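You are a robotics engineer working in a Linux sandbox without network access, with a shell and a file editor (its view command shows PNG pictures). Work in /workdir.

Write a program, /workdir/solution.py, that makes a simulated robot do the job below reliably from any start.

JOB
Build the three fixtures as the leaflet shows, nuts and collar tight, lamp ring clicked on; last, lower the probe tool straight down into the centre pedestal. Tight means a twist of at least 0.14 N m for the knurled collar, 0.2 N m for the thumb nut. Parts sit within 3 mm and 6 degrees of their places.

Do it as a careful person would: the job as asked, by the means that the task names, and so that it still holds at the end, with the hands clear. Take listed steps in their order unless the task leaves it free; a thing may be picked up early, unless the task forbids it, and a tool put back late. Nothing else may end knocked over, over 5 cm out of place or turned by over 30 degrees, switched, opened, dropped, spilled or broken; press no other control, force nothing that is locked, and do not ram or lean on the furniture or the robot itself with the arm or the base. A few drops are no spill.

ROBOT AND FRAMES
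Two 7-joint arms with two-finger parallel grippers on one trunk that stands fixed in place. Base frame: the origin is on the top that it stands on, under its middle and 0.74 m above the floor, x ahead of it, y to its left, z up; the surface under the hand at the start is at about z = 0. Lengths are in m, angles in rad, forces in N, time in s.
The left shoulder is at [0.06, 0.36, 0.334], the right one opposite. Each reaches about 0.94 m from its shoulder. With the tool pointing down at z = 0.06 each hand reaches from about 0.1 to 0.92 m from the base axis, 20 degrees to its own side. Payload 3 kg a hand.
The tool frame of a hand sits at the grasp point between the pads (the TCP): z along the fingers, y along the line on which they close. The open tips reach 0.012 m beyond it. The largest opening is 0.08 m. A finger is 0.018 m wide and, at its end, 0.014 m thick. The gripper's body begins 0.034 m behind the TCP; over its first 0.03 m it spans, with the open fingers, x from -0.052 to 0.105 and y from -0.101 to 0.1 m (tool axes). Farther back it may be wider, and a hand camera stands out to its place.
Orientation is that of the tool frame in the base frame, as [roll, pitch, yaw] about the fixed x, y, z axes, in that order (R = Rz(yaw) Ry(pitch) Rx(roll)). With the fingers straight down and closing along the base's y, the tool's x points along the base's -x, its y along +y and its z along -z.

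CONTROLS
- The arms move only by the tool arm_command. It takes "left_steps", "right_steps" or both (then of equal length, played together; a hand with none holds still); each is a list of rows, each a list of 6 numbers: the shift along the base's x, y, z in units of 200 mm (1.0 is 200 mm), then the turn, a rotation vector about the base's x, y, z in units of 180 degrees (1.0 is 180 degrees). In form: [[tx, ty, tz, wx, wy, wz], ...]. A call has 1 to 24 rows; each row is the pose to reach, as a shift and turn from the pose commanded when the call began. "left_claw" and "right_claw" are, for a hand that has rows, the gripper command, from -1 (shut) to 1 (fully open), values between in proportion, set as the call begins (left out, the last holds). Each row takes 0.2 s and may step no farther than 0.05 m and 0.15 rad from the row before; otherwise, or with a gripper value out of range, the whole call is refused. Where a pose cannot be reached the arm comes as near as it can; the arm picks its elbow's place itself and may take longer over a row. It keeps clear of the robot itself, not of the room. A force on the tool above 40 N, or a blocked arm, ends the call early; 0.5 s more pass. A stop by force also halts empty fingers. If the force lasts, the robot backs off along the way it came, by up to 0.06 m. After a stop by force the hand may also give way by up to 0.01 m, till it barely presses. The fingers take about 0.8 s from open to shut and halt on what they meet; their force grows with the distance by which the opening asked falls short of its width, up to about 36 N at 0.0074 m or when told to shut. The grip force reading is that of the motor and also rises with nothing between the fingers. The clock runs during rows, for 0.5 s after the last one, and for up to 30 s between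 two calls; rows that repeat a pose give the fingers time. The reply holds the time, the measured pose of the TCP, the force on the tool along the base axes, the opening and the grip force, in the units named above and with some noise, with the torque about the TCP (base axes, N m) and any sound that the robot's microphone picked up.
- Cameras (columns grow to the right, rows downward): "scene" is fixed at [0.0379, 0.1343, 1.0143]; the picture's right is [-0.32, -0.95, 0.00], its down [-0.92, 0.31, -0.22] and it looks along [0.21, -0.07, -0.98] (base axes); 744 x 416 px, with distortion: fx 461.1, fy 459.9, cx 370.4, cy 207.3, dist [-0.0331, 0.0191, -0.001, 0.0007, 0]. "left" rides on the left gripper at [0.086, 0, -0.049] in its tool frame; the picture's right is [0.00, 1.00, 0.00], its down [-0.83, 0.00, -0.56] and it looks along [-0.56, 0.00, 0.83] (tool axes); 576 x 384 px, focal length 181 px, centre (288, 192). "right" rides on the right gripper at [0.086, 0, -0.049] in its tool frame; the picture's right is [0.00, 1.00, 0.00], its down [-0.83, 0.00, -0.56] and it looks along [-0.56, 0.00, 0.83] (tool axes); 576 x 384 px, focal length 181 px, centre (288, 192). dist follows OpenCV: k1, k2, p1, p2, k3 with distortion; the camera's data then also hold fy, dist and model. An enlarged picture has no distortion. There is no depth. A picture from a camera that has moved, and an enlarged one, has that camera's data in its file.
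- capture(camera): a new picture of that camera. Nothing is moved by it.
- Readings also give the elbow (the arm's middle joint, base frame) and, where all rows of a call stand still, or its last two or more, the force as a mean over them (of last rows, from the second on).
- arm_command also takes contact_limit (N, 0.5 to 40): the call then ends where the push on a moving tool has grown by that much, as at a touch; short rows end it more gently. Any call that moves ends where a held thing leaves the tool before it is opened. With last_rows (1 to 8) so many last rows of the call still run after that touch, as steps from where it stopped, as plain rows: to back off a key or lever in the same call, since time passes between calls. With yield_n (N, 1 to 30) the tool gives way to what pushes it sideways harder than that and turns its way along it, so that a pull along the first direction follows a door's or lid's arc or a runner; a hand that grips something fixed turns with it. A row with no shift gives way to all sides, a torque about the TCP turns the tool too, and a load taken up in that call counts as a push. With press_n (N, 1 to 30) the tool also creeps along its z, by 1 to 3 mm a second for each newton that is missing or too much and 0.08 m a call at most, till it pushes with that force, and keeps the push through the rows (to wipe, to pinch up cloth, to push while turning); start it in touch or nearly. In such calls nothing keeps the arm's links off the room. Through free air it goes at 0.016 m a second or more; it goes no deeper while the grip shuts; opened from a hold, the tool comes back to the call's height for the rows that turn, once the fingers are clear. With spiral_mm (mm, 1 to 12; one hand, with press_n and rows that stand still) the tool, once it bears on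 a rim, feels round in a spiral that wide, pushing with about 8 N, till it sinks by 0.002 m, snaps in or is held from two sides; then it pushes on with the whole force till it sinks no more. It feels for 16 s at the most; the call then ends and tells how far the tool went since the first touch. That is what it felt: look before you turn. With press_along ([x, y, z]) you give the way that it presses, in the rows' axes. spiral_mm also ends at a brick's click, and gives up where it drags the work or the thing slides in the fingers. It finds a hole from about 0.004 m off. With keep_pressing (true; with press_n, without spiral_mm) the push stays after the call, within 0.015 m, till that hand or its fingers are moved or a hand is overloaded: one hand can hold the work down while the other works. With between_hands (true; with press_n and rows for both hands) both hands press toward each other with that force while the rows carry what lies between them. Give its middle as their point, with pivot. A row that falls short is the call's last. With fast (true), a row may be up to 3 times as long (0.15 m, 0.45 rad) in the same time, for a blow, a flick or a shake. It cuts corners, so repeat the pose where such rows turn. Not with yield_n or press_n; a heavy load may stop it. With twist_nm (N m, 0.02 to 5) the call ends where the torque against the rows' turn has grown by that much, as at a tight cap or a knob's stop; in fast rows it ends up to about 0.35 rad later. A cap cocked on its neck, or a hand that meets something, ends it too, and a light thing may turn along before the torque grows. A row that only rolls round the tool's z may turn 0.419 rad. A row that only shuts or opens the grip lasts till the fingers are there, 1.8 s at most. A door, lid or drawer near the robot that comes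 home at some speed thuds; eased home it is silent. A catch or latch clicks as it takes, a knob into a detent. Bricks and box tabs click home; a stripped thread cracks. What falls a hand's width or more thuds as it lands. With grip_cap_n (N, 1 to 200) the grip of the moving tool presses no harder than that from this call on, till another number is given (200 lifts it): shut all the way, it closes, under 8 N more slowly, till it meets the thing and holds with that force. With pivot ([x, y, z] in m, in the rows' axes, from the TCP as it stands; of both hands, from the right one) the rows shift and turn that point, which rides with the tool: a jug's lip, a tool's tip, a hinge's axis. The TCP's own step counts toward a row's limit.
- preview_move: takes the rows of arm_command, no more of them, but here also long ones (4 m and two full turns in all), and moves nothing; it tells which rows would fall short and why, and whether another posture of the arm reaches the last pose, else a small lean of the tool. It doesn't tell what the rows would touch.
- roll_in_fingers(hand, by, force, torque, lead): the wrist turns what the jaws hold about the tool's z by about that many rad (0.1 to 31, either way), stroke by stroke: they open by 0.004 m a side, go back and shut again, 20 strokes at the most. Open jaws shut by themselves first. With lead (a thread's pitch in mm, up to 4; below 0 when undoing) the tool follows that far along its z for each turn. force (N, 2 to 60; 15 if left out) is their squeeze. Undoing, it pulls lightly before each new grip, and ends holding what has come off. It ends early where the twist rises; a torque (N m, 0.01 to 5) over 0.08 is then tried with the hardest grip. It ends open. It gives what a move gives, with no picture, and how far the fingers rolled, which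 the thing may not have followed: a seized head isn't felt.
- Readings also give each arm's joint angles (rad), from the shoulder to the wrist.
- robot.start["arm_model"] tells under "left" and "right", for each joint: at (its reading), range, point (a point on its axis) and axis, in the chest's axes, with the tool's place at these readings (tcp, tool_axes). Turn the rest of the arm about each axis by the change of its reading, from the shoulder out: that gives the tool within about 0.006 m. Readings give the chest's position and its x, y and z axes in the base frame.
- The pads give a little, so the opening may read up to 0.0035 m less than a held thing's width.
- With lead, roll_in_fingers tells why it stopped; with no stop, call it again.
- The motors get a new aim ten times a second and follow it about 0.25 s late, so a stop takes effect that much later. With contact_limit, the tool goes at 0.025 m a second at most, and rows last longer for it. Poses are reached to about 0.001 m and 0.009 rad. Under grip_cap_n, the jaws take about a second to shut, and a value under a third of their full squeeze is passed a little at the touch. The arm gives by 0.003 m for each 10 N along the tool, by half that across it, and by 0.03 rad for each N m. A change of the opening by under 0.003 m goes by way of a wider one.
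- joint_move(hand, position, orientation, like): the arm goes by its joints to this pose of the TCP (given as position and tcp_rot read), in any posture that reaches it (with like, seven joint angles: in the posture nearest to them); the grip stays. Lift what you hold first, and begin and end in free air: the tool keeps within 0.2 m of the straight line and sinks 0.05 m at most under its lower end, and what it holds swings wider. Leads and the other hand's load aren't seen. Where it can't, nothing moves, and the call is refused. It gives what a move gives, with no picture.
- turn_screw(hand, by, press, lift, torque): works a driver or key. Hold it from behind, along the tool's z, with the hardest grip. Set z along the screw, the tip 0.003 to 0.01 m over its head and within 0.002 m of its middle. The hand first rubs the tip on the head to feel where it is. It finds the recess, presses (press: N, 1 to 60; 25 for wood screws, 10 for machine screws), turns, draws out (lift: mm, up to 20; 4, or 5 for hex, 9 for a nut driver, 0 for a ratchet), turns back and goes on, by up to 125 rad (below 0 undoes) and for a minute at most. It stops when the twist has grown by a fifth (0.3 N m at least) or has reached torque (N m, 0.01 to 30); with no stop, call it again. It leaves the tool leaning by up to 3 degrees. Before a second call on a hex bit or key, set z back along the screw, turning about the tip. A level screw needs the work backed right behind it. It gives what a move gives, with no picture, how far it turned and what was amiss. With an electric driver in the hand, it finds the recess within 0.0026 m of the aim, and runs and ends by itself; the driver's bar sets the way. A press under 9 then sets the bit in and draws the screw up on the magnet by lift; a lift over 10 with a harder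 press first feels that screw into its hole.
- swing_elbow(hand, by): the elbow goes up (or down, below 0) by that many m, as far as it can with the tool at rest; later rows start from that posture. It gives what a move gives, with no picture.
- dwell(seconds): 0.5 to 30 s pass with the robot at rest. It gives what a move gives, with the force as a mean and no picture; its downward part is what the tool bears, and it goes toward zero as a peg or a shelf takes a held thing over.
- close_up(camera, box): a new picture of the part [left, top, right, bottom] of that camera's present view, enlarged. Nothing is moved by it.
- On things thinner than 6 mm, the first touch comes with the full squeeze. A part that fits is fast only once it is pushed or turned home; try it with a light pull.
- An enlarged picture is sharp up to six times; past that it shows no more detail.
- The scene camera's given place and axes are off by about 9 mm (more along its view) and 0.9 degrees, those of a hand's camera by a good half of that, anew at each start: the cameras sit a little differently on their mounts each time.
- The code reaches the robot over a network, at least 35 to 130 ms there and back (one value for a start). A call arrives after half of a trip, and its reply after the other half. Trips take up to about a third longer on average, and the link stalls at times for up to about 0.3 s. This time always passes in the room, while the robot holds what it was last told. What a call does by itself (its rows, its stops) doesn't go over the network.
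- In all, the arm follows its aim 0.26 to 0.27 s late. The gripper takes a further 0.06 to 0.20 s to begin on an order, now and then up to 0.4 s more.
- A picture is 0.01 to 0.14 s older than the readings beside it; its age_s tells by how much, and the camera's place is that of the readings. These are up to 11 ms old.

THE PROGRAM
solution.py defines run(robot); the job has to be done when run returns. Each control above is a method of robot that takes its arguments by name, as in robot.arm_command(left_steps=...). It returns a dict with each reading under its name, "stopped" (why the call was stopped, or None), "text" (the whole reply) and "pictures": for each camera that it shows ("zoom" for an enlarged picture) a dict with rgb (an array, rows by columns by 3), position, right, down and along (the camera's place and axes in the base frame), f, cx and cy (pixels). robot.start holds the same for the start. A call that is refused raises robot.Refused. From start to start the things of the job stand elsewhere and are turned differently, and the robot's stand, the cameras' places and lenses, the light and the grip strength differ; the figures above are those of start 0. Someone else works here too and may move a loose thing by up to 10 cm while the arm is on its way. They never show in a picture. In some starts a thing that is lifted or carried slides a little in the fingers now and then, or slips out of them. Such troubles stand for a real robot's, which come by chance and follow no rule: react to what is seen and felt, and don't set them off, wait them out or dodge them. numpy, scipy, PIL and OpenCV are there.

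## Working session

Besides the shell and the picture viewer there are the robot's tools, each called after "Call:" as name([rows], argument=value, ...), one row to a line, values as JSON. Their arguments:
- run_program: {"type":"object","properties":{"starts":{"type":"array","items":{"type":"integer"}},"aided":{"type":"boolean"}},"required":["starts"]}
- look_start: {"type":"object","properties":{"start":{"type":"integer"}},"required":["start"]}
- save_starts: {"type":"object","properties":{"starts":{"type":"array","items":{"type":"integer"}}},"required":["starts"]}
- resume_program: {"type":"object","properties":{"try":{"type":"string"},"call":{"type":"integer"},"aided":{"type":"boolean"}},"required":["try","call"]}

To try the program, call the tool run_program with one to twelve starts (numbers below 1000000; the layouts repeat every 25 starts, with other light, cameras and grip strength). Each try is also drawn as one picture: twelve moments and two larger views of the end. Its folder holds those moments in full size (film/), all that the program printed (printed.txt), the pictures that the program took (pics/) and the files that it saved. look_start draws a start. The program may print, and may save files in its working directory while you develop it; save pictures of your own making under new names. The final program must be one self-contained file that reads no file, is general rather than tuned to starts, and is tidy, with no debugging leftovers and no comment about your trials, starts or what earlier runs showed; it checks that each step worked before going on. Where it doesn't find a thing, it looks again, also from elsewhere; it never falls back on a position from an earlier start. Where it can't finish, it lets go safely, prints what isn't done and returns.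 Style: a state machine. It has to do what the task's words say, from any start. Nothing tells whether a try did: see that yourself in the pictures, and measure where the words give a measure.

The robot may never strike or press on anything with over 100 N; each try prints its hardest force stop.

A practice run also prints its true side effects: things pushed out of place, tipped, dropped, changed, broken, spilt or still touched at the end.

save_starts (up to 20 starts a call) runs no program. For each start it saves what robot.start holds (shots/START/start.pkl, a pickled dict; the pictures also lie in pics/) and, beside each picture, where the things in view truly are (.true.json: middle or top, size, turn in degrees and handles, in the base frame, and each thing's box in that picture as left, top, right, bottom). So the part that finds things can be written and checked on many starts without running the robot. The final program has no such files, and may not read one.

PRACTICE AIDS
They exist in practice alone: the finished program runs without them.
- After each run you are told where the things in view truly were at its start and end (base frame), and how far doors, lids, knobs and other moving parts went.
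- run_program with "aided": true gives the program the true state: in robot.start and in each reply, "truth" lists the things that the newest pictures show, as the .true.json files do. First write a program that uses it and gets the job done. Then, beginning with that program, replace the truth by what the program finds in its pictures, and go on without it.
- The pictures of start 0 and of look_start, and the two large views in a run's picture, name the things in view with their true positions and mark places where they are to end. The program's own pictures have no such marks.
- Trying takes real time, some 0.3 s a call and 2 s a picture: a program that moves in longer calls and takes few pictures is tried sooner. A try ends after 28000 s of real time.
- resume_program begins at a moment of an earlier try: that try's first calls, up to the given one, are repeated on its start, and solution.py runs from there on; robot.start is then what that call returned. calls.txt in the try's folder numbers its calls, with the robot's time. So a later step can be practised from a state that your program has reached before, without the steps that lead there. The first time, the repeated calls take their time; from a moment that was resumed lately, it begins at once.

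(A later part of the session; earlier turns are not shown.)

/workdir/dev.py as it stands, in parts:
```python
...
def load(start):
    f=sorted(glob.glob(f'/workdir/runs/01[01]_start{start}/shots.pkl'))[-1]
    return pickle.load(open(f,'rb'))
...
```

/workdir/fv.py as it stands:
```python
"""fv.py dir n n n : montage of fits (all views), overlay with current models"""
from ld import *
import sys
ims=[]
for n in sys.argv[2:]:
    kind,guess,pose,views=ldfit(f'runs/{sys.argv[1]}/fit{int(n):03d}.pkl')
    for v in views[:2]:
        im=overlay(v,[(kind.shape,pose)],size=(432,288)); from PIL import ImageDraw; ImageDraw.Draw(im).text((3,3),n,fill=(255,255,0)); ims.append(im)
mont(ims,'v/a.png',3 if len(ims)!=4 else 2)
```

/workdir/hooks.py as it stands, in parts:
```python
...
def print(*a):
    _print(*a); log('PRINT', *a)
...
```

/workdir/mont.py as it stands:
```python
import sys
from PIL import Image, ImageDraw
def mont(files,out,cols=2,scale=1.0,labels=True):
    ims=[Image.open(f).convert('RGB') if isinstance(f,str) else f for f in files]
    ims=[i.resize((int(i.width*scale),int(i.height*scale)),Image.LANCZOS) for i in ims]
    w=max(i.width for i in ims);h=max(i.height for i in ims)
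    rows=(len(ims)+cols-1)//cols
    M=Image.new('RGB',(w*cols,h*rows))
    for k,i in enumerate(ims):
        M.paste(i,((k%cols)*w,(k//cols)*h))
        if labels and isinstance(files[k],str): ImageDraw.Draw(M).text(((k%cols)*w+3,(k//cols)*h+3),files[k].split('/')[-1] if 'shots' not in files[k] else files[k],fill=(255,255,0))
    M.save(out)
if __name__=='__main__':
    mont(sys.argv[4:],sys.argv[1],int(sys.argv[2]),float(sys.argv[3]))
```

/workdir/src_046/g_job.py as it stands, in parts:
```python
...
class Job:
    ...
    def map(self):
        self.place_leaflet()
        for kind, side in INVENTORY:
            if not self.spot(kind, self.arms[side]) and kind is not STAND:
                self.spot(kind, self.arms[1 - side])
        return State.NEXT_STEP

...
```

```bash
cd /workdir && sed -n '/ MAP /,/NEXT_STEP/p' runs/046_start16/log.txt | cut -c1-120; sed -n '/NEXT_STEP second thumb/,/NEXT_STEP chrome/p' runs/046_start16/log.txt | grep -E "^S.*(INSPECT|APPROACH|GRASP)|leads|PRINT" | cut -c1-200; sed -n '/NEXT_STEP blue ring/,/NEXT_STEP spring/p' runs/046_start16/log.txt | grep -E "^S|leads|PRINT" | cut -c1-200;  sed -n '/NEXT_STEP green/,$p' runs/046_start16/log.txt | grep -E "^S.*(INSPECT|APPROACH|GRASP)|leads|PRINT" | cut -c1-200 | head -70
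```

```text
S3 #43 MAP rotary base real 67 
     base plate (310.0 149.8 -0.0 y-90.0 t0.0)
     leaflet (478.5 273.4 -0.0 y-89.3 t60.4)
     parts rack (404.0 424.1 0.1 y-90.0 t0.1)
     chrome barrel (404.0 487.1 4.0 y-90.0 t0.1)
     brass core (404.0 445.1 4.0 y-90.0 t0.1)
     spring contact (404.0 403.1 4.1 y-90.0 t0.1)
     pedestal barrel (404.0 361.1 4.1 y-90.0 t0.1)
     tool rack (404.6 -125.3 -0.0 y-89.9 t0.0)
     probe tool (404.5 -69.3 14.5 y-89.9 t0.0)
     key tool (404.6 -125.3 25.5 y-89.9 t0.0)
     stylus tool (404.7 -181.3 12.0 y-89.9 t0.0)
     first thumb nut (327.8 -227.1 0.0 y-0.0 t0.0)
     second thumb nut (327.8 -227.1 0.0 y-0.0 t0.0)
     lamp ring (133.9 451.1 -0.0 y0.0 t0.0)
     reader housing (243.9 -89.9 -0.0 y-107.4 t0.0)
     pedestal block (220.4 -243.1 0.1 y-125.2 t0.0)
     rotary base (231.0 420.6 -0.0 y-64.3 t0.0)
     steel plate (329.9 394.0 3.3 y87.4 t20.0)
     green cell (242.4 -257.5 0.0 y-0.0 t0.0)
     knurled collar (331.3 492.5 -0.0 y-0.1 t0.0)
S4 #43 NEXT_STEP rotary base real 161 
S76 #250 APPROACH second thumb nut real 562 left grip (0.0 0.0 22.5 y0.0 t0.0) w24 goal (310.0 -8.9 24.4 y-45.0 t0.0) SEAT
PRINT second thumb nut: it is not where it was
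  *leads [ 222 -121   12] t78
S82 #295 INSPECT second thumb nut real 672 
  *leads [ 422 -572    8] t0
S86 #328 INSPECT second thumb nut real 770 
  *leads [ 691 -316   13] t56
S89 #340 INSPECT second thumb nut real 843 
  *leads [ 168 -515    8] t0
S93 #364 INSPECT second thumb nut real 939 
  *leads [ 669 -332    8] t0 [ 688 -294   11] t63
S97 #385 INSPECT second thumb nut real 1012 
S99 #391 INSPECT second thumb nut real 1052 
  *leads [501 575   8] t0
S105 #423 INSPECT second thumb nut real 1196 
S107 #430 APPROACH second thumb nut real 1209 left grip (0.0 0.0 22.5 y-30.0 t0.0) w24 goal (310.0 -8.9 24.4 y-15.0 t0.0) SEAT
S108 #434 GRASP second thumb nut real 1213 
S185 #675 NEXT_STEP blue ring real 1701 
S186 #675 SEARCH blue ring real 1701 
S187 #685 SEARCH blue ring real 1717 
S188 #694 SEARCH blue ring real 1733 
S189 #703 SEARCH blue ring real 1748 
  *leads [248 195   5] t0
S190 #709 SEARCH blue ring real 1759 
S191 #709 INSPECT blue ring real 1759 
S192 #719 SEARCH blue ring real 1790 
  *leads [307 546   4] t0
S193 #728 SEARCH blue ring real 1806 
S194 #728 INSPECT blue ring real 1806 
S195 #734 PLAN blue ring real 1815 
S196 #734 APPROACH blue ring real 1817 left grip (0.0 0.0 15.3 y60.0 t15.0) w30 goal (165.0 25.0 0.0 y160.2 t0.0) FETCH
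S197 #738 GRASP blue ring real 1821 
S198 #742 CARRY blue ring real 1824 
S199 #751 RELEASE blue ring real 1841 height 0.46
S200 #753 CHECK blue ring real 1843 
S201 #754 PLAN blue ring real 1844 
S202 #754 APPROACH blue ring real 1844 right grip (0.0 0.0 14.2 y0.0 t0.0) w30 goal (309.9 281.6 28.8 y90.0 t0.0) SEAT
S203 #762 GRASP blue ring real 1852 
S204 #765 CARRY blue ring real 1854 
S205 #770 ALIGN blue ring real 1862 
S206 #771 INSERT blue ring real 1863 
S207 #774 RELEASE blue ring real 1871 height 0.02
S208 #776 CHECK blue ring real 1873 
S209 #777 PLAN blue ring real 1874 
S210 #777 NEXT_STEP spring contact real 1874 
S222 #801 APPROACH green cell real 1925 right grip (0.0 0.0 28.8 y30.0 t35.0) w14 goal (315.0 -125.0 0.0 y103.3 t0.0) FETCH
PRINT green cell: it is not where it was
  *leads [ 230 -117   19] t111 [349 -68   6] t83
S225 #814 INSPECT green cell real 1945 
S227 #824 INSPECT green cell real 1992 
  *leads [ 412 -162   12] t0 [494 -58   7] t98 [ 409 -176   14] t8
S232 #863 INSPECT green cell real 2097 
S234 #873 INSPECT green cell real 2138 
S236 #884 INSPECT green cell real 2188 
  *leads [ 209 -618   12] t0 [ 168 -515   12] t0
S239 #906 INSPECT green cell real 2258 
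S241 #909 INSPECT green cell real 2275 
  *leads [ 414 -573   12] t0 [ 527 -589   12] t0
S244 #918 INSPECT green cell real 2309 
S246 #924 INSPECT green cell real 2343 
  *leads [247  64  12] t0
S249 #939 INSPECT green cell real 2406 
  *leads [342 -10  24] t0 [265 -55  12] t0
S252 #959 INSPECT green cell real 2477 
S254 #973 INSPECT green cell real 2528 
  *leads [ 698 -279    8] t89 [ 688 -304   13] t3
S257 #990 INSPECT green cell real 2594 
S259 #996 INSPECT green cell real 2633 
  *leads [ 467 -545   12] t0 [ 627 -578   12] t0
S262 #1008 INSPECT green cell real 2706 
S264 #1014 INSPECT green cell real 2749 
  *leads [248 206  12] t0
S268 #1035 INSPECT green cell real 2833 
  *leads [332 393  12] t0 [374 223  12] t0
S271 #1054 INSPECT green cell real 2888 
S273 #1057 APPROACH green cell real 2908 left grip (0.0 5.8 -2.0 y-90.0 t124.3) w14 goal (420.0 -15.7 117.2 y30.0 t62.2) PASS
S274 #1062 INSPECT green cell real 2917 
PRINT green cell: it is not where it was
  *leads [480 351  20] t115 [331 411  12] t0
S277 #1072 INSPECT green cell real 2954 
S279 #1079 INSPECT green cell real 2996 
  *leads [324 383  12] t0 [248 289  12] t0
S282 #1093 INSPECT green cell real 3044 
S284 #1105 APPROACH green cell real 3089 left grip (0.0 0.0 28.6 y15.0 t15.0) w14 goal (415.0 250.0 0.0 y-23.7 t0.0) FETCH
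S285 #1113 GRASP green cell real 3106 
PRINT green cell: the fingers did not close on it
S286 #1118 INSPECT green cell real 3109 
PRINT green cell: it is not where it was
  *leads [325 323  18] t79 [330 411  12] t0 [311 323  18] t79
S289 #1138 INSPECT green cell real 3166 
S291 #1147 INSPECT green cell real 3212 
S293 #1154 APPROACH green cell real 3260 left grip (-0.3 10.8 12.4 y-163.7 t90.0) w25 goal (406.3 283.8 7.0 y43.7 t90.0) FETCH
S294 #1158 GRASP green cell real 3272 
PRINT green cell: the fingers met something on their way to it
S295 #1162 INSPECT green cell real 3275 
S297 #1165 APPROACH green cell real 3309 left grip (-5.2 9.3 12.4 y-163.7 t90.0) w25 goal (406.2 283.8 7.0 y44.0 t90.0) FETCH
S298 #1169 GRASP green cell real 3321 
PRINT green cell: the fingers did not close on it
S299 #1177 INSPECT green cell real 3327 
S301 #1180 APPROACH green cell real 3364 left grip (-0.2 9.7 12.4 y-153.7 t90.0) w25 goal (406.3 283.8 7.0 y43.5 t90.0) FETCH
S302 #1184 GRASP green cell real 3376 
PRINT green cell: the fingers did not close on it
S303 #1190 INSPECT green cell real 3380 
S305 #1193 APPROACH green cell real 3398 left grip (4.8 9.6 12.4 y-143.7 t90.0) w25 goal (406.3 158.8 7.0 y43.7 t90.0) FETCH
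S306 #1197 GRASP green cell real 3405 
PRINT green cell: the fingers did not close on it
S307 #1202 INSPECT green cell real 3409 
S309 #1205 APPROACH green cell real 3440 left grip (0.0 7.1 14.3 y-90.0 t61.0) w14 goal (402.6 225.0 7.0 y88.9 t90.0) FETCH
S310 #1209 GRASP green cell real 3452 
PRINT green cell: the fingers did not close on it
S311 #1215 INSPECT green cell real 3457 
S313 #1218 APPROACH green cell real 3494 left grip (-5.2 9.3 12.4 y-143.7 t90.0) w25 goal (156.1 16.3 7.0 y133.5 t90.0) FETCH
S314 #1222 GRASP green cell real 3506 
PRINT green cell: the fingers did not close on it
S315 #1227 INSPECT green cell real 3510 
```

View /workdir/runs/046_start16/film.png

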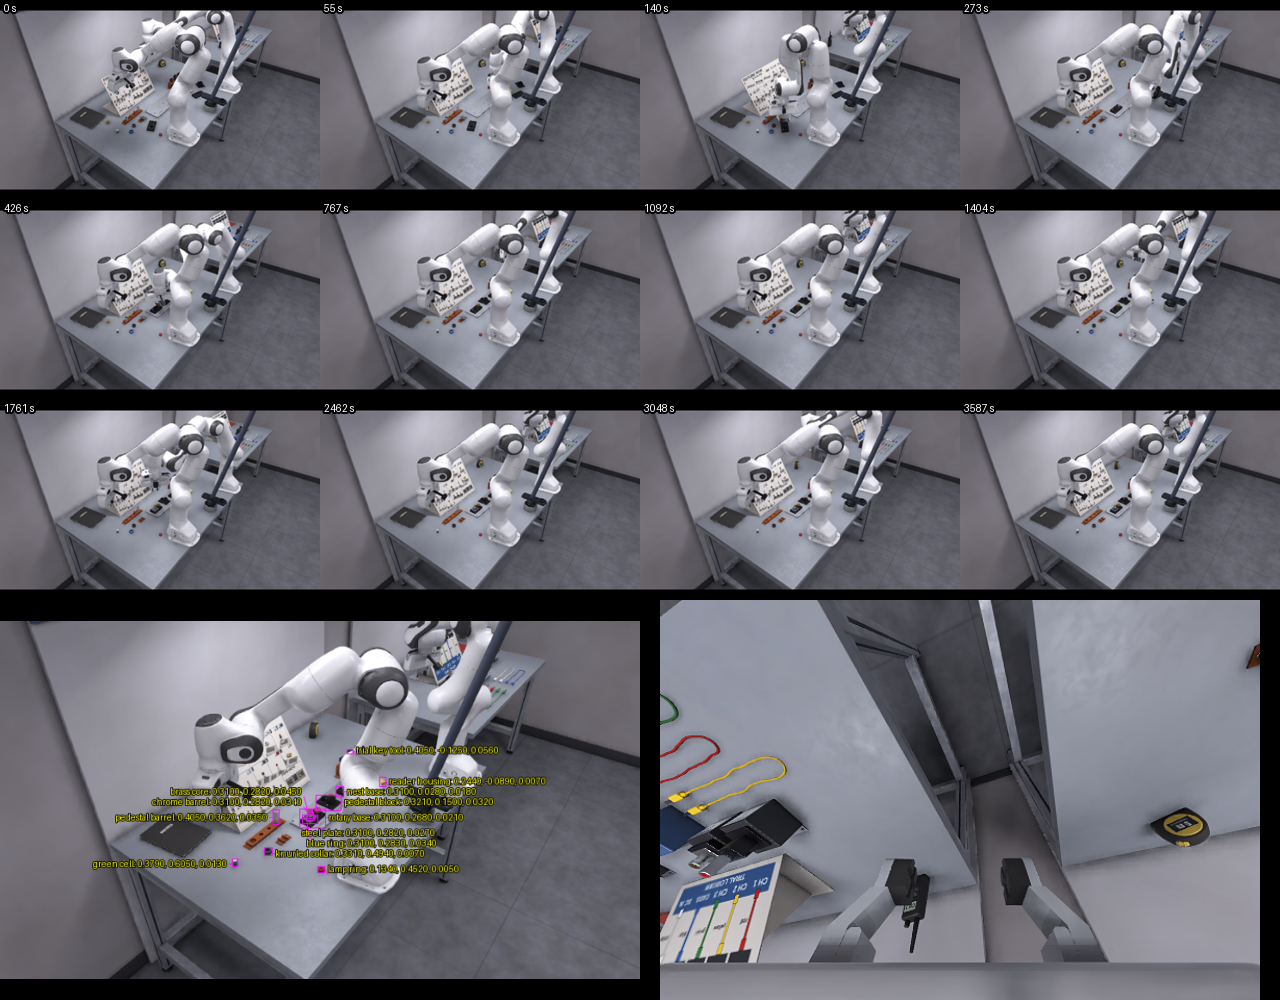

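Call:
save_starts(starts=[16,17,19,20,21,22,23,24])

```text
shots/16: start.pkl, pics/000_scene.true.json, pics/000_right.true.json, pics/000_left.true.json
shots/17: start.pkl, pics/000_scene.true.json, pics/000_right.true.json, pics/000_left.true.json
shots/19: start.pkl, pics/000_scene.true.json, pics/000_right.true.json, pics/000_left.true.json
shots/20: start.pkl, pics/000_scene.true.json, pics/000_right.true.json, pics/000_left.true.json
shots/21: start.pkl, pics/000_scene.true.json, pics/000_right.true.json, pics/000_left.true.json
shots/22: start.pkl, pics/000_scene.true.json, pics/000_right.true.json, pics/000_left.true.json
shots/23: start.pkl, pics/000_scene.true.json, pics/000_right.true.json, pics/000_left.true.json
shots/24: start.pkl, pics/000_scene.true.json, pics/000_right.true.json, pics/000_left.true.json
```

```bash
cd /workdir && ls shots; python3 - <<'E'
import json,glob,os
rows={}
for s in sorted(map(int,os.listdir('shots'))):
    th={}
    for f in glob.glob(f'shots/{s}/pics/*.true.json'):
        d=json.load(open(f))
        for t in (d if isinstance(d,list) else d.get('things',d)):
            th[t['name']+(str(round(t['middle'][1],1)) if 'nut' in t['name'] else '')]=t.get('middle') or t.get('top')
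    if s in(16,20): print(json.dumps(d)[:600])
    print(s,' '.join('%s(%d,%d)'%(''.join(w[:4] for w in k.replace('trial ','').split()[:2]),v[0]*1000,v[1]*1000) for k,v in sorted(th.items()) if not any(x in k for x in ('chrome','spring','pedestal barrel','probe','stylus'))))
E
```

```text
0
1
10
11
16
17
19
2
20
21
22
23
24
3
4
5
6
7
8
9Traceback (most recent call last):
  File "<stdin>", line 10, in <module>
  File "<stdin>", line 10, in <genexpr>
TypeError: 'NoneType' object is not subscriptable
```

```bash
cd /workdir && python3 - <<'E'
import json,glob,os
for s in sorted(map(int,os.listdir('shots'))):
    th={}
    for f in glob.glob(f'shots/{s}/pics/*.true.json'):
        d=json.load(open(f))
        for t in (d if isinstance(d,list) else d.get('things',d)):
            v=t.get('middle') or t.get('top')
            if v: th[t['name']+(str(round(v[1],1)) if 'nut' in t['name'] else '')]=v
            elif s==16: print(t)
    print(s,' '.join('%s(%d,%d)'%(''.join(w[:3] for w in k.replace('trial ','').split()[:2]),v[0]*1000,v[1]*1000) for k,v in sorted(th.items()) if not any(x in k for x in ('chrome','spring','pedestal barrel','probe','stylus'))))
from PIL import Image
ims=[Image.open(f'shots/{s}/pics/000_scene.png').convert('RGB') for s in (16,17,20,21,22,23,24,19)]
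W=Image.new('RGB',(744*2,416*4))
for i,im in enumerate(ims): W.paste(im,(744*(i%2),416*(i//2)))
W.save('v/a.png')
E
```

```text
0 
1 
2 
3 
4 
5 
6 
7 
8 
9 
10 
11 
{'name': 'rotary base', 'centre': [0.231, 0.421, 0.009], 'size': [0.092, 0.052, 0.017], 'yaw': -64.0, 'tilt': 0, 'foot_top_z': [0.0, 0.017], 'box': [341, 255, 365, 281]}
{'name': 'steel plate', 'centre': [0.329, 0.392, 0.011], 'size': [0.044, 0.038, 0.005], 'yaw': -91.0, 'tilt': 23, 'foot_top_z': [0.0, 0.022], 'box': [325, 244, 342, 253]}
{'name': 'chrome barrel', 'centre': [0.405, 0.488, 0.022], 'size': [0.02, 0.02, 0.036], 'yaw': -90.0, 'tilt': 0, 'foot_top_z': [0.004, 0.04], 'box': [290, 246, 298, 258]}
{'name': 'blue ring', 'centre': [0.307, 0.547, 0.005], 'size': [0.03, 0.03, 0.009], 'yaw': -98.0, 'tilt': 0, 'foot_top_z': [0.0, 0.009], 'box': [300, 276, 311, 286]}
{'name': 'brass core', 'centre': [0.405, 0.446, 0.02], 'size': [0.018, 0.018, 0.031], 'yaw': -90.0, 'tilt': 0, 'foot_top_z': [0.004, 0.035], 'box': [300, 240, 306, 249]}
{'name': 'trial key tool', 'centre': [0.405, -0.125, 0.056], 'size': [0.043, 0.021, 0.062], 'yaw': -90.0, 'tilt': 0, 'foot_top_z': [0.026, 0.087], 'box': [403, 149, 412, 161]}
{'name': 'pedestal block', 'centre': [0.221, -0.243, 0.02], 'size': [0.061, 0.08, 0.04], 'yaw': -125.0, 'tilt': 0, 'foot_top_z': [0.0, 0.04], 'box': [455, 164, 476, 180]}
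{'name': 'green cell', 'centre': [0.379, 0.605, 0.013], 'size': [0.014, 0.014, 0.025], 'yaw': -91.0, 'tilt': 0, 'foot_top_z': [0.0, 0.025], 'box': [270, 276, 276, 285]}
{'name': 'spring contact', 'centre': [0.405, 0.404, 0.024], 'size': [0.011, 0.011, 0.04], 'yaw': -90.0, 'tilt': 0, 'foot_top_z': [0.004, 0.044], 'box': [310, 232, 314, 242]}
{'name': 'pedestal barrel', 'centre': [0.405, 0.362, 0.035], 'size': [0.017, 0.017, 0.062], 'yaw': -90.0, 'tilt': 0, 'foot_top_z': [0.004, 0.066], 'box': [317, 219, 324, 236]}
{'name': 'trial probe tool', 'centre': [0.405, -0.069, 0.047], 'size': [0.041, 0.02, 0.064], 'yaw': -90.0, 'tilt': 0, 'foot_top_z': [0.015, 0.079], 'box': [394, 157, 403, 173]}
{'name': 'nest base', 'centre': [0.158, -0.101, 0.006], 'size': [0.104, 0.052, 0.012], 'yaw': -106.0, 'tilt': 0, 'foot_top_z': [0.0, 0.013], 'box': [446, 186, 475, 205]}
{'name': 'reader housing', 'centre': [0.244, -0.089, 0.007], 'size': [0.062, 0.04, 0.015], 'yaw': -107.0, 'tilt': 0, 'foot_top_z': [0.0, 0.015], 'box': [442, 184, 448, 192]}
{'name': 'trial stylus tool', 'centre': [0.405, -0.181, 0.047], 'size': [0.039, 0.021, 0.069], 'yaw': -90.0, 'tilt': 0, 'foot_top_z': [0.012, 0.081], 'box': [411, 144, 418, 154]}
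{'name': 'knurled collar', 'centre': [0.331, 0.494, 0.007], 'size': [0.028, 0.028, 0.013], 'yaw': -62.0, 'tilt': 0, 'foot_top_z': [0.0, 0.013], 'box': [307, 263, 316, 272]}
{'name': 'lamp ring', 'centre': [0.134, 0.452, 0.005], 'size': [0.023, 0.023, 0.01], 'yaw': -110.0, 'tilt': 0, 'foot_top_z': [0.0, 0.01], 'box': [369, 285, 377, 292]}
{'name': 'rotary base', 'centre': [0.231, 0.421, 0.009], 'size': [0.092, 0.052, 0.017], 'yaw': -64.0, 'tilt': 0, 'foot_top_z': [0.0, 0.017]}
{'name': 'steel plate', 'centre': [0.329, 0.392, 0.011], 'size': [0.044, 0.038, 0.005], 'yaw': -91.0, 'tilt': 23, 'foot_top_z': [0.0, 0.022]}
{'name': 'chrome barrel', 'centre': [0.405, 0.488, 0.022], 'size': [0.02, 0.02, 0.036], 'yaw': -90.0, 'tilt': 0, 'foot_top_z': [0.004, 0.04]}
{'name': 'blue ring', 'centre': [0.307, 0.547, 0.005], 'size': [0.03, 0.03, 0.009], 'yaw': -98.0, 'tilt': 0, 'foot_top_z': [0.0, 0.009]}
{'name': 'brass core', 'centre': [0.405, 0.446, 0.02], 'size': [0.018, 0.018, 0.031], 'yaw': -90.0, 'tilt': 0, 'foot_top_z': [0.004, 0.035]}
{'name': 'trial key tool', 'centre': [0.405, -0.125, 0.056], 'size': [0.043, 0.021, 0.062], 'yaw': -90.0, 'tilt': 0, 'foot_top_z': [0.026, 0.087], 'box': [105, 0, 152, 14]}
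{'name': 'pedestal block', 'centre': [0.221, -0.243, 0.02], 'size': [0.061, 0.08, 0.04], 'yaw': -125.0, 'tilt': 0, 'foot_top_z': [0.0, 0.04]}
{'name': 'green cell', 'centre': [0.379, 0.605, 0.013], 'size': [0.014, 0.014, 0.025], 'yaw': -91.0, 'tilt': 0, 'foot_top_z': [0.0, 0.025]}
{'name': 'spring contact', 'centre': [0.405, 0.404, 0.024], 'size': [0.011, 0.011, 0.04], 'yaw': -90.0, 'tilt': 0, 'foot_top_z': [0.004, 0.044], 'box': [552, 4, 576, 13]}
{'name': 'pedestal barrel', 'centre': [0.405, 0.362, 0.035], 'size': [0.017, 0.017, 0.062], 'yaw': -90.0, 'tilt': 0, 'foot_top_z': [0.004, 0.066], 'box': [518, 0, 576, 16]}
{'name': 'trial probe tool', 'centre': [0.405, -0.069, 0.047], 'size': [0.041, 0.02, 0.064], 'yaw': -90.0, 'tilt': 0, 'foot_top_z': [0.015, 0.079], 'box': [165, 0, 200, 13]}
{'name': 'nest base', 'centre': [0.158, -0.101, 0.006], 'size': [0.104, 0.052, 0.012], 'yaw': -106.0, 'tilt': 0, 'foot_top_z': [0.0, 0.013]}
{'name': 'reader housing', 'centre': [0.244, -0.089, 0.007], 'size': [0.062, 0.04, 0.015], 'yaw': -107.0, 'tilt': 0, 'foot_top_z': [0.0, 0.015]}
{'name': 'trial stylus tool', 'centre': [0.405, -0.181, 0.047], 'size': [0.039, 0.021, 0.069], 'yaw': -90.0, 'tilt': 0, 'foot_top_z': [0.012, 0.081], 'box': [58, 0, 104, 15]}
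{'name': 'knurled collar', 'centre': [0.331, 0.494, 0.007], 'size': [0.028, 0.028, 0.013], 'yaw': -62.0, 'tilt': 0, 'foot_top_z': [0.0, 0.013]}
{'name': 'lamp ring', 'centre': [0.134, 0.452, 0.005], 'size': [0.023, 0.023, 0.01], 'yaw': -110.0, 'tilt': 0, 'foot_top_z': [0.0, 0.01]}
{'name': 'rotary base', 'centre': [0.231, 0.421, 0.009], 'size': [0.092, 0.052, 0.017], 'yaw': -64.0, 'tilt': 0, 'foot_top_z': [0.0, 0.017]}
{'name': 'steel plate', 'centre': [0.329, 0.392, 0.011], 'size': [0.044, 0.038, 0.005], 'yaw': -91.0, 'tilt': 23, 'foot_top_z': [0.0, 0.022], 'box': [213, 41, 246, 77]}
{'name': 'chrome barrel', 'centre': [0.405, 0.488, 0.022], 'size': [0.02, 0.02, 0.036], 'yaw': -90.0, 'tilt': 0, 'foot_top_z': [0.004, 0.04], 'box': [292, 112, 306, 130]}
{'name': 'blue ring', 'centre': [0.307, 0.547, 0.005], 'size': [0.03, 0.03, 0.009], 'yaw': -98.0, 'tilt': 0, 'foot_top_z': [0.0, 0.009], 'box': [333, 24, 358, 54]}
{'name': 'brass core', 'centre': [0.405, 0.446, 0.02], 'size': [0.018, 0.018, 0.031], 'yaw': -90.0, 'tilt': 0, 'foot_top_z': [0.004, 0.035], 'box': [265, 114, 277, 128]}
{'name': 'trial key tool', 'centre': [0.405, -0.125, 0.056], 'size': [0.043, 0.021, 0.062], 'yaw': -90.0, 'tilt': 0, 'foot_top_z': [0.026, 0.087]}
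{'name': 'pedestal block', 'centre': [0.221, -0.243, 0.02], 'size': [0.061, 0.08, 0.04], 'yaw': -125.0, 'tilt': 0, 'foot_top_z': [0.0, 0.04]}
{'name': 'green cell', 'centre': [0.379, 0.605, 0.013], 'size': [0.014, 0.014, 0.025], 'yaw': -91.0, 'tilt': 0, 'foot_top_z': [0.0, 0.025], 'box': [369, 95, 385, 108]}
{'name': 'spring contact', 'centre': [0.405, 0.404, 0.024], 'size': [0.011, 0.011, 0.04], 'yaw': -90.0, 'tilt': 0, 'foot_top_z': [0.004, 0.044], 'box': [238, 114, 250, 127]}
{'name': 'pedestal barrel', 'centre': [0.405, 0.362, 0.035], 'size': [0.017, 0.017, 0.062], 'yaw': -90.0, 'tilt': 0, 'foot_top_z': [0.004, 0.066], 'box': [200, 112, 225, 134]}
{'name': 'trial probe tool', 'centre': [0.405, -0.069, 0.047], 'size': [0.041, 0.02, 0.064], 'yaw': -90.0, 'tilt': 0, 'foot_top_z': [0.015, 0.079]}
{'name': 'nest base', 'centre': [0.158, -0.101, 0.006], 'size': [0.104, 0.052, 0.012], 'yaw': -106.0, 'tilt': 0, 'foot_top_z': [0.0, 0.013]}
{'name': 'reader housing', 'centre': [0.244, -0.089, 0.007], 'size': [0.062, 0.04, 0.015], 'yaw': -107.0, 'tilt': 0, 'foot_top_z': [0.0, 0.015]}
{'name': 'trial stylus tool', 'centre': [0.405, -0.181, 0.047], 'size': [0.039, 0.021, 0.069], 'yaw': -90.0, 'tilt': 0, 'foot_top_z': [0.012, 0.081]}
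{'name': 'knurled collar', 'centre': [0.331, 0.494, 0.007], 'size': [0.028, 0.028, 0.013], 'yaw': -62.0, 'tilt': 0, 'foot_top_z': [0.0, 0.013], 'box': [294, 49, 315, 74]}
{'name': 'lamp ring', 'centre': [0.134, 0.452, 0.005], 'size': [0.023, 0.023, 0.01], 'yaw': -110.0, 'tilt': 0, 'foot_top_z': [0.0, 0.01]}
16 
17 
19 
20 
21 
22 
23 
24 
```

View /workdir/v/a.png

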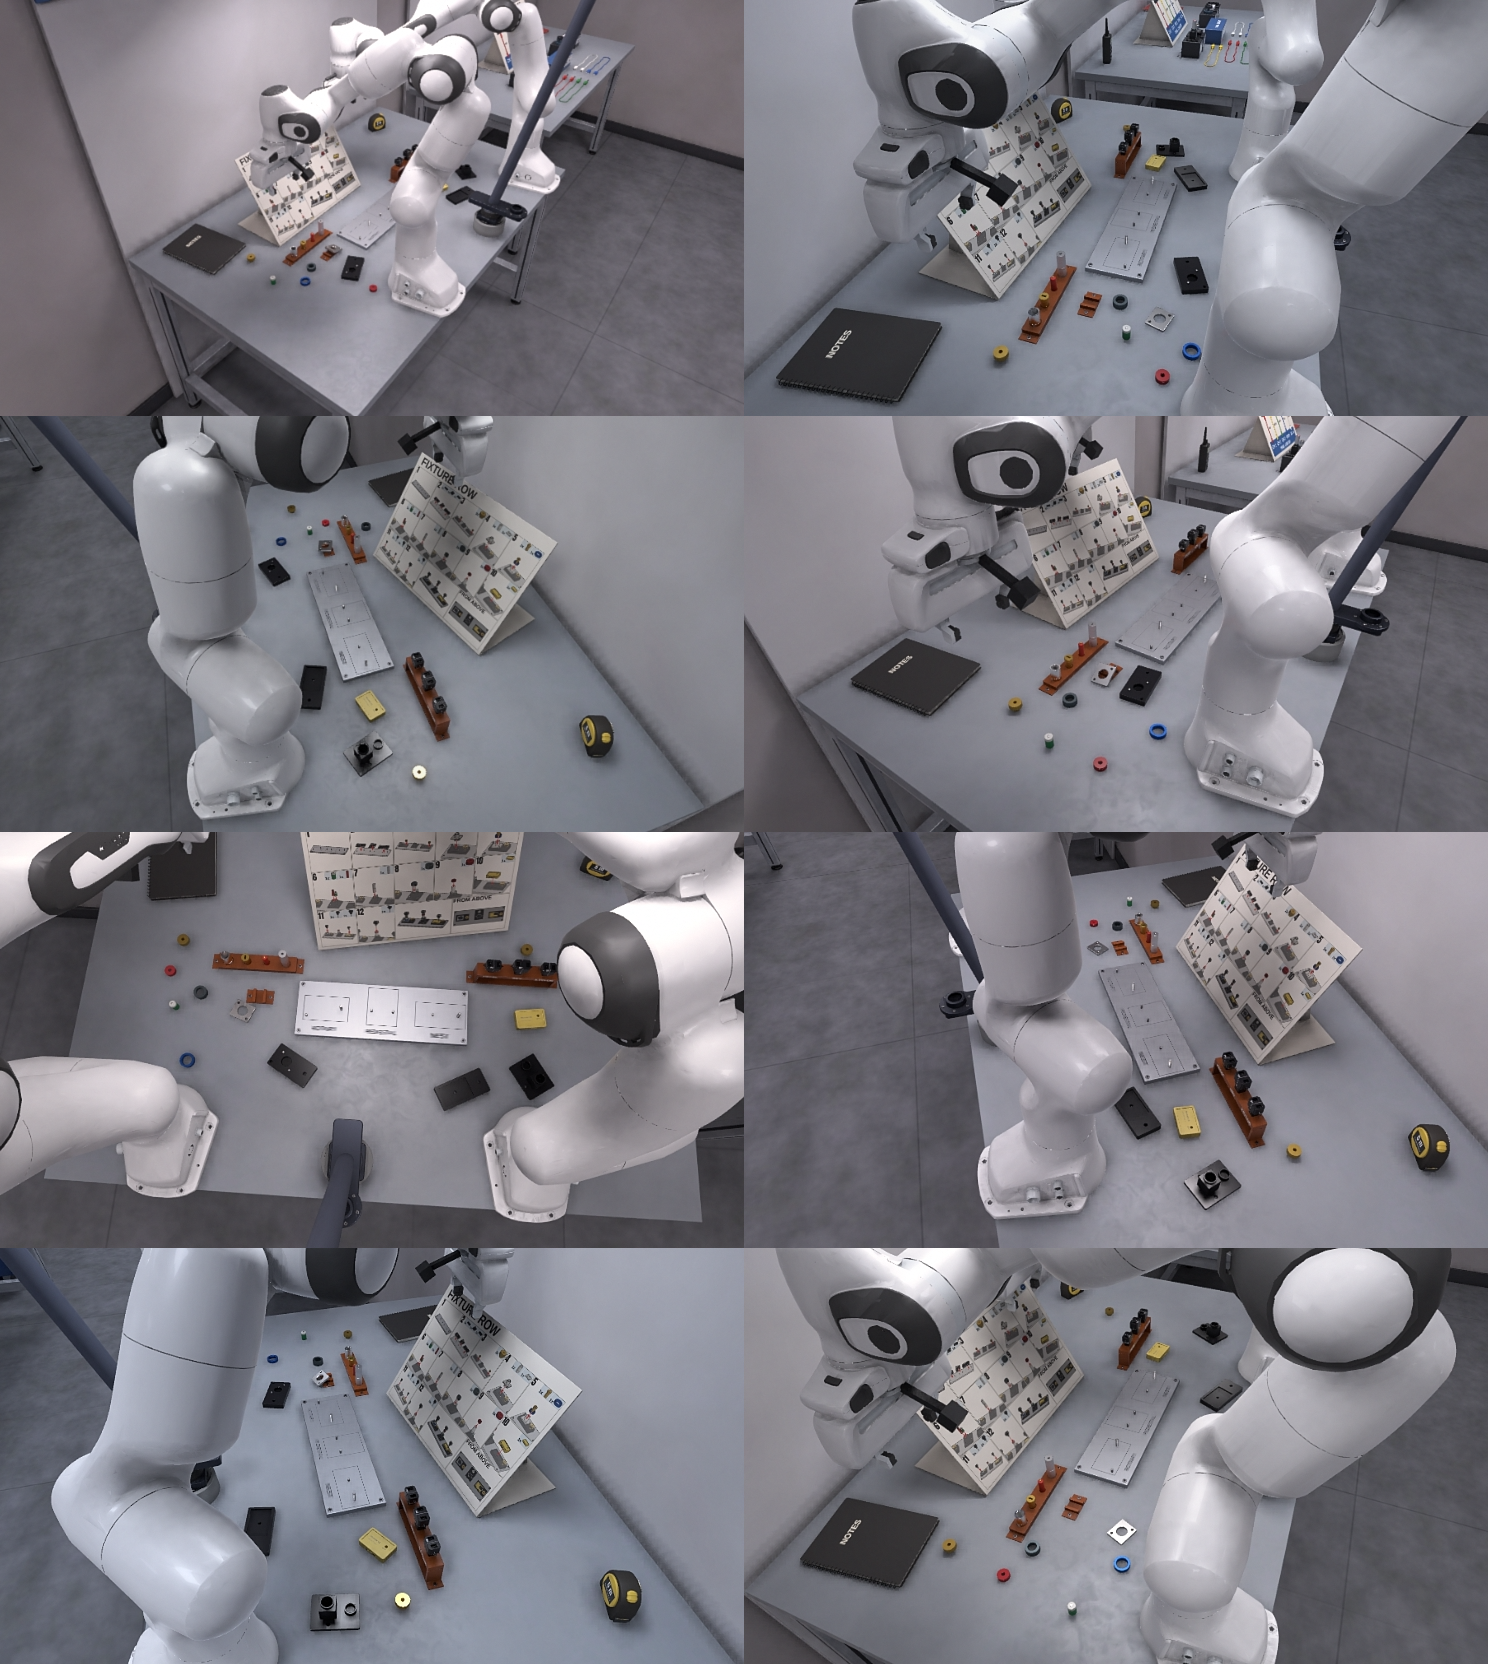

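```bash
cd /workdir && python3 - <<'E'
import json,glob,os
for s in sorted(map(int,os.listdir('shots'))):
    th={}
    for f in glob.glob(f'shots/{s}/pics/*.true.json'):
        d=json.load(open(f))
        for t in (d if isinstance(d,list) else d.get('things',d)):
            v=t['centre']; th[t['name']+(str(round(v[1],1)) if 'nut' in t['name'] else '')]=v
    print(s,' '.join('%s(%d,%d)'%(k.replace('trial ','')[:3],v[0]*1000,v[1]*1000) for k,v in sorted(th.items()) if not any(x in k for x in ('chrome','spring','pedestal barrel','probe','stylus'))))
E
cat ld.py; sed -n 1,193p src/a_head.py | grep -n "^def \|^class " 
```

```text
0 blu(186,322) bra(405,246) gre(383,415) knu(312,304) lam(323,413) nes(134,-187) ped(220,-321) rea(326,-348) rot(230,202) ste(339,216) key(405,-325)
1 blu(200,283) bra(405,246) gre(377,412) knu(315,307) lam(386,373) nes(199,-245) ped(208,-456) rea(325,-344) rot(200,75) ste(261,228) key(405,-325)
2 blu(180,302) bra(405,246) gre(341,338) knu(322,292) lam(256,324) nes(178,-261) ped(218,-448) rea(269,-313) rot(247,206) ste(325,174) key(405,-325)
3 blu(234,194) bra(405,246) gre(422,374) knu(226,260) lam(297,406) nes(249,-306) ped(318,-467) rea(337,-328) rot(136,98) ste(323,257) key(405,-325)
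4 blu(209,294) bra(405,246) gre(440,406) knu(325,305) nes(215,-254) ped(249,-383) rea(329,-321) rot(119,115) ste(268,174) thu(457,351) key(405,-325)
5 blu(181,248) bra(405,246) gre(297,307) knu(339,340) lam(305,419) nes(181,-207) ped(315,-455) rea(296,-298) rot(251,222) ste(326,180) key(405,-325)
6 blu(160,289) bra(405,246) gre(289,409) knu(348,326) lam(352,387) nes(205,-290) ped(267,-447) rea(328,-347) rot(225,217) ste(313,253) key(405,-325)
7 blu(144,238) bra(405,246) gre(311,366) knu(322,320) lam(179,384) nes(185,-333) ped(293,-416) rea(319,-294) rot(267,237) ste(347,206) key(405,-325)
8 blu(338,366) bra(405,246) gre(217,393) knu(348,288) lam(378,416) lea(571,-35) rot(235,205) ste(330,215) thu(461,-395) thu(485,344) key(405,-325)
9 blu(231,311) bra(405,246) gre(316,268) knu(338,333) lam(254,384) nes(137,-231) ped(214,-352) rea(330,-285) rot(195,203) ste(344,198) key(405,-325)
10 blu(223,249) bra(405,246) gre(220,366) knu(311,307) lam(273,365) nes(156,-196) ped(183,-435) rea(242,-316) ste(290,237) thu(467,381) key(405,-325)
11 blu(186,314) bra(405,246) gre(456,403) knu(309,323) lam(352,419) nes(159,-207) ped(320,-397) rea(289,-315) rot(171,185) ste(249,251) key(405,-325)
16 blu(307,547) bra(405,446) gre(379,605) knu(331,494) lam(134,452) nes(158,-101) ped(221,-243) rea(244,-89) rot(231,421) ste(329,392) key(405,-125)
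17 blu(132,263) bra(405,246) gre(246,263) knu(277,194) lam(168,325) nes(223,-274) ped(304,-410) rea(327,-322) rot(164,83) ste(198,209) key(405,-325)
19 blu(194,297) bra(405,246) gre(239,411) knu(360,329) lam(382,397) nes(141,-216) ped(234,-459) rea(339,-322) ste(220,232) thu(505,385) key(405,-325)
20 blu(212,284) bra(405,246) gre(300,296) knu(464,267) lam(355,325) nes(182,-220) ped(251,-402) rea(287,-307) rot(169,165) ste(325,213) key(405,-325)
21 blu(173,394) bra(405,346) gre(315,518) knu(348,419) lam(219,506) lea(583,30) not(655,530) rot(257,310) ste(332,330) thu(423,485) key(405,-225)
22 blu(182,346) bra(405,246) gre(296,389) knu(330,339) lam(376,413) nes(158,-222) ped(193,-365) rea(316,-362) rot(184,128) ste(296,245) key(405,-325)
23 bra(405,246) gre(414,397) knu(349,300) lam(292,332) nes(212,-292) ped(294,-469) rea(297,-340) ste(274,225) thu(457,-455) thu(480,368) key(405,-325)
24 blu(200,442) bra(405,346) gre(301,532) knu(320,396) nes(119,-132) ped(229,-323) rea(329,-218) rot(196,275) ste(313,309) thu(428,508) key(405,-225)
from dev import *
import io
_KINDS = {k.name: k for k in [BASE_PLATE, LEAFLET, PARTS_RACK, TOOL_RACK, STAND] + [s.part for s in STEPS]}
class _U(pickle.Unpickler):
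    def persistent_load(s, i):
        return _KINDS[i[1]] if i[0] == 'kind' else None if i[0] == 'link' else State[i[1]] if i[0] == 'state' else Purpose[i[1]] if i[0] == 'purpose' else globals()[i[1]]
def ldp(f):
    r=_U(open(f,'rb')).load()
    if 'state' in os.path.basename(f):
        job=r[1]; old=job['scene']; job['scene']=Scene(job['arms'])
        for k,t in old.things.items(): job['scene'][k]=t.pose
        for a in job['arms']: a.other_arm=a.shoulder * [1, -1, 0] + [0.05, -0.03 * a.side, 0]
    return r
def ldfit(f):
    kind, guess, pose, vs = ldp(f); views=[]
    for d in vs:
        v=View.__new__(View); v.__dict__.update(d); v.smooth=v.smooth.astype(np.float32); views.append(v)
    return kind, guess, pose, views
_ldfit=ldfit
def ldfit(f):
    kind,guess,pose,views=_ldfit(f)
    for v in views:
        v.fields={}
        if not hasattr(v,'known') or v.known is None: v.known=np.zeros(v.size[::-1],np.float32)
    return kind,guess,pose,views
22:def turn(vector):
26:def turn_of(matrix):
30:def wrap(angle, period=2 * np.pi):
34:def easiest(rated):
39:def unit(vector):
43:class Pose:
83:class Prism:
124:def box(half_u, half_v, corner, low, high, u=0, v=0, kind="solid"):
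128:def rod(radius, low, high, u=0, v=0, kind="solid"):
132:def hole(radius, z, u=0, v=0):
136:def bore(radius, u=0, v=0):
140:def pocket(half_u, half_v, corner, z, u=0, v=0, kind="rim"):
144:def bodies(shape):
148:def shape_size(shape):
153:def moved(shape, u, z):
159:def skin(shape, spacing=3 * MM):
171:def distance(shape, points):
183:def nearby(points, centre, radius):
188:def step_grid(*ranges):
```

```bash
cd /workdir && sed -n '/NEXT_STEP second thumb/,/NEXT_STEP chrome/p' runs/046_start19/log.txt | grep -E "^S.*(INSPECT|APPROACH|GRASP)|leads|PRINT" | cut -c1-160; cat dev.py | head -40; cat t4.py
```

```text
S73 #241 APPROACH second thumb nut real 719 left grip (0.0 0.0 22.5 y-15.0 t0.0) w24 goal (310.0 -208.9 24.4 y-45.0 t0.0) SEAT
PRINT second thumb nut: it is not where it was
  *leads [549 403   8] t0 [617 343   8] t0
S77 #261 INSPECT second thumb nut real 759 
S79 #271 INSPECT second thumb nut real 804 
  *leads [700 431   8] t55
S82 #283 INSPECT second thumb nut real 884 
  *leads [542 467   8] t0
S85 #295 INSPECT second thumb nut real 950 
  *leads [ 364 -315    8] t0
S96 #363 INSPECT second thumb nut real 1199 
  *leads [ 533 -453    8] t0
S100 #391 INSPECT second thumb nut real 1294 
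S102 #397 APPROACH second thumb nut real 1308 right grip (0.0 0.0 22.5 y-15.0 t0.0) w24 goal (415.0 -150.0 0.0 y41.8 t0.0) FETCH
S103 #401 GRASP second thumb nut real 1313 
PRINT second thumb nut: it slipped out of the fingers
  *leads [ 534 -468    8] t0 [ 676 -515    8] t0
S108 #414 INSPECT second thumb nut real 1337 
S110 #420 APPROACH second thumb nut real 1386 right grip (0.0 0.0 23.0 y90.0 t55.0) w24 goal (190.0 -50.0 0.0 y-9.1 t0.0) FETCH
S111 #424 GRASP second thumb nut real 1399 
S116 #437 APPROACH second thumb nut real 1419 left grip (0.0 0.0 22.5 y-45.0 t0.0) w24 goal (310.0 -208.9 24.4 y-15.0 t0.0) SEAT
S117 #446 GRASP second thumb nut real 1427 
import os; os.environ["OMP_NUM_THREADS"]=os.environ["OPENBLAS_NUM_THREADS"]="1"
"""helpers for offline work"""
import pickle,glob,os
from PIL import Image
from mont import mont
_src=''.join(open(f).read() for f in sorted(glob.glob('/workdir/src/[a-y]_*.py')))
exec(compile(_src,'solution_src','exec'))
np.set_printoptions(precision=2,suppress=True,linewidth=200)
def overlay(view,items,gamma=0.7,crop=None,scale=1,size=None):
    im=(255*(view.smooth/255)**gamma).astype(np.uint8)
    if scale!=1: im=cv2.resize(im,None,fx=scale,fy=scale,interpolation=cv2.INTER_CUBIC)
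    allp=[]
    for shape,pose in items:
        e=Edges(shape,pose,view,0.6*MM,np.clip(shape_size(shape)/25,0.6*MM,3*MM))
        if not len(e.points): continue
        e.match(0.4*MM); ok=(np.abs(e.errors(pose))<np.maximum(0.45*MM,1.1*e.scale))&(e.weight>0.25)
        allp.append(e.pixels)
        for p,o in zip(e.pixels,ok):
            cv2.circle(im,tuple(int(round(x*16)) for x in (p+.5)*scale-.5),12,(0,255,0) if o else (255,0,255),-1,cv2.LINE_AA,4)
    I=Image.fromarray(im)
    if crop and allp:
        a=np.vstack(allp)*scale; lo=a.min(0)-crop; hi=a.max(0)+crop
        I=I.crop((int(max(lo[0],0)),int(max(lo[1],0)),int(min(hi[0],I.width)),int(min(hi[1],I.height))))
    if size:
        k=min(size[0]/I.width,size[1]/I.height); I=I.resize((int(I.width*k),int(I.height*k)),Image.LANCZOS)
    return I.rotate(180)
def show(P): return '(%.1f %.1f %.1f yaw %.1f tilt %.1f)'%(*(P.p*1000),P.yaw/DEG,P.tilt/DEG)
import json
def load(start):
    f=sorted(glob.glob(f'/workdir/runs/01[01]_start{start}/shots.pkl'))[-1]
    return pickle.load(open(f,'rb'))
class FakeArm(Arm):
    def __init__(s,S,h):
        s.hand=h; s.side=1 if h=='left' else -1; s.mount=CAMERA; s.S=[x for x in S if x['hand']==h]
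        for x in s.S:
            seen=given_camera(x['pic'])*CAMERA.inv()
            x['shot']=Shot(x['pic'],Pose(x['read'] if 'read' in x else seen.p-x['bias'],seen.R),x['opening'])
        s.shots=[x['shot'] for x in s.S if x['tag'] in('full','cal')]; s.match_readings()
    def views(s,tag): return [s.view(x['shot']) for x in s.S if x['tag']==tag]
def arms(st):
from dev import *
import time,sys
class FakeRobot:
    def __init__(s,st): s.start=pickle.load(open(f'shots/{st}/start.pkl','rb'))
_old=open('t4old.py').read() if os.path.exists('t4old.py') else ''
def job_of(st):
    job=Job(FakeRobot(st)); sc=job.scene
    ks={k.name:k for k in [BASE_PLATE,LEAFLET,PARTS_RACK,TOOL_RACK,STAND]+[s.part for s in STEPS]}
    for n,(p,R) in pickle.load(open(f'cache/map{st}.pkl','rb')).items(): sc[ks[n]]=Pose(p,R)
    if STAND not in sc.things: sc[STAND]=Pose.level((0.33,0.213,0),-90*DEG)
    return job
if __name__=='__main__':
  cv2.setNumThreads(1)
  for st in map(int,sys.argv[1:]):
    job=job_of(st); sc=job.scene; out=[]; t0=time.time()
    for job.done,step in enumerate(STEPS):
        s=step.part.name[:6]; t1=time.time()
        for k in range(4):
            pose=sc[step.part]; r=job.plan(); p=job.chosen
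            if r is not State.APPROACH: s+=' %s(%.0f,%.0f)'%(r.name,*pose.p[:2]*1000); break
            if p.purpose is Purpose.SEAT:
                g=[room(x*p.grip.pose,p.grip.width+CLEARANCE,sc.obstacles(step.part))*1000 for x in(pose,p.goal)]
                s+=' %s'%(p.arm.hand[0].upper())+(' gap%.0f/%.0f'%tuple(g) if min(g)<5 else ''); break
            s+=' %s-%s%.0f'%(p.purpose.name.lower(),p.arm.hand[0],p.grip.pose.tilt/DEG)+(str(((p.goal.p-pose.p)[:2]*1000).round()) if p.purpose is Purpose.DRAG else ''); sc[step.part]=p.goal
        sc[step.part]=Pose.level((sc[step.host]*step.seat).p,-90*DEG); (len(s)>9 or time.time()-t1>4) and out.append(s+' %.0fs'%(time.time()-t1))
    print(st,'; '.join(out),'%.0fs'%(time.time()-t0),flush=True)
```

```bash
cd /workdir && awk '/^S27[12] |^S28[23] |^S29[12] /{f=1} /^S27[3] |^S284 |^S293 /{f=0} f' runs/046_start16/log.txt | grep -E "^S|FIT" | cut -c1-160
```

```text
S271 #1054 INSPECT green cell real 2888 
  FIT215 refine green cell sup 0.53 n248 d=[ 2.69 -2.48 -0.01] (334.8 390.4 -0.0 y-0.0 t0.0)
  FIT216 slanted green cell sup 0.47 n130 d=[-0.5   0.09 -2.03] (334.3 390.5 -2.0 y-0.5 t20.4)
  FIT217 tumbled green cell sup 0.70 n331 d=[ 5.05 -1.61 23.17] (337.2 391.3 23.2 y-91.0 t109.3)
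S272 #1057 PLAN green cell real 2904 
S282 #1093 INSPECT green cell real 3044 
  FIT232 refine green cell sup 0.52 n460 d=[-1.65  6.44 -0.01] (322.7 389.9 -0.0 y-0.0 t0.1)
  FIT233 slanted green cell sup 0.60 n519 d=[-0.58  0.24 -0.22] (322.1 390.1 -0.2 y0.1 t1.9)
  FIT234 tumbled green cell sup 0.60 n610 d=[-2.2   1.16 -0.96] (322.1 384.6 -1.0 y-177.2 t63.0)
S283 #1105 PLAN green cell real 3086 
S291 #1147 INSPECT green cell real 3212 
  FIT244 refine green cell sup 0.38 n248 d=[4.35 0.35 0.01] (334.3 411.2 0.0 y0.0 t0.0)
  FIT245 slanted green cell sup 0.44 n129 d=[ 0.16  0.45 11.54] (334.5 411.6 11.5 y0.0 t21.6)
  FIT246 tumbled green cell sup 0.75 n331 d=[-10.29 -25.31  17.2 ] (319.7 385.5 17.2 y178.3 t99.9)
S292 #1154 PLAN green cell real 3247 
```

```bash
cd /workdir && grep -h "FIT.*green cell" runs/045_start1[45]/log.txt runs/046_start1[78]/log.txt | head -14 | cut -c1-120; python3 fv.py 046_start16 217 233 246; cp v/a.png v/b.png
```

```text
  FIT70 refine green cell sup 0.00 n270 d=[-1.5   0.75  0.  ] (336.0 284.0 -0.0 y0.0 t0.0)
  FIT71 refine green cell sup 0.00 n586 d=[-3.   -2.25  0.  ] (334.5 281.0 -0.0 y0.0 t0.0)
  FIT72 refine green cell sup 0.99 n512 d=[-0.33 -0.1   0.31] (340.5 343.7 0.3 y0.0 t0.1)
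  FIT73 slanted green cell sup 0.99 n513 d=[0.01 0.01 0.24] (340.5 343.7 0.5 y-0.0 t0.3)
  FIT74 refine green cell sup 1.00 n270 d=[ 0.24 -0.2  -0.05] (340.7 343.5 0.2 y0.0 t0.0)
  FIT75 in_hand green cell sup 0.96 n185 d=[ 0.07 -0.03 -0.19] (345.4 -50.3 42.1 y-60.1 t0.4)
  FIT77 refine green cell sup 0.97 n215 d=[-0.47  0.21 -0.02] (345.7 -49.7 18.4 y-60.0 t0.0)
  FIT59 refine green cell sup 1.00 n270 d=[ 0.92  0.66 -0.04] (364.2 286.7 -0.0 y0.0 t0.0)
  FIT60 in_hand green cell sup 0.94 n187 d=[ 0.54  0.1  -0.03] (346.7 -49.3 42.4 y-44.9 t0.6)
  FIT62 refine green cell sup 0.94 n216 d=[-0.89 -0.03 -0.  ] (346.2 -49.6 18.3 y-45.0 t0.0)
  FIT91 refine green cell sup 1.00 n131 d=[ 0.46 -0.34  0.02] (245.7 263.0 0.0 y0.0 t0.0)
  FIT92 refine green cell sup 1.00 n132 d=[-0.59  0.2   0.01] (164.1 25.1 0.0 y45.0 t0.0)
  FIT93 refine green cell sup 0.99 n272 d=[ 0.24 -0.11 -0.04] (164.3 24.9 -0.0 y45.0 t0.0)
  FIT94 in_hand green cell sup 0.91 n196 d=[ 0.8  -0.06  0.01] (346.8 -51.3 42.7 y-179.9 t0.2)
```

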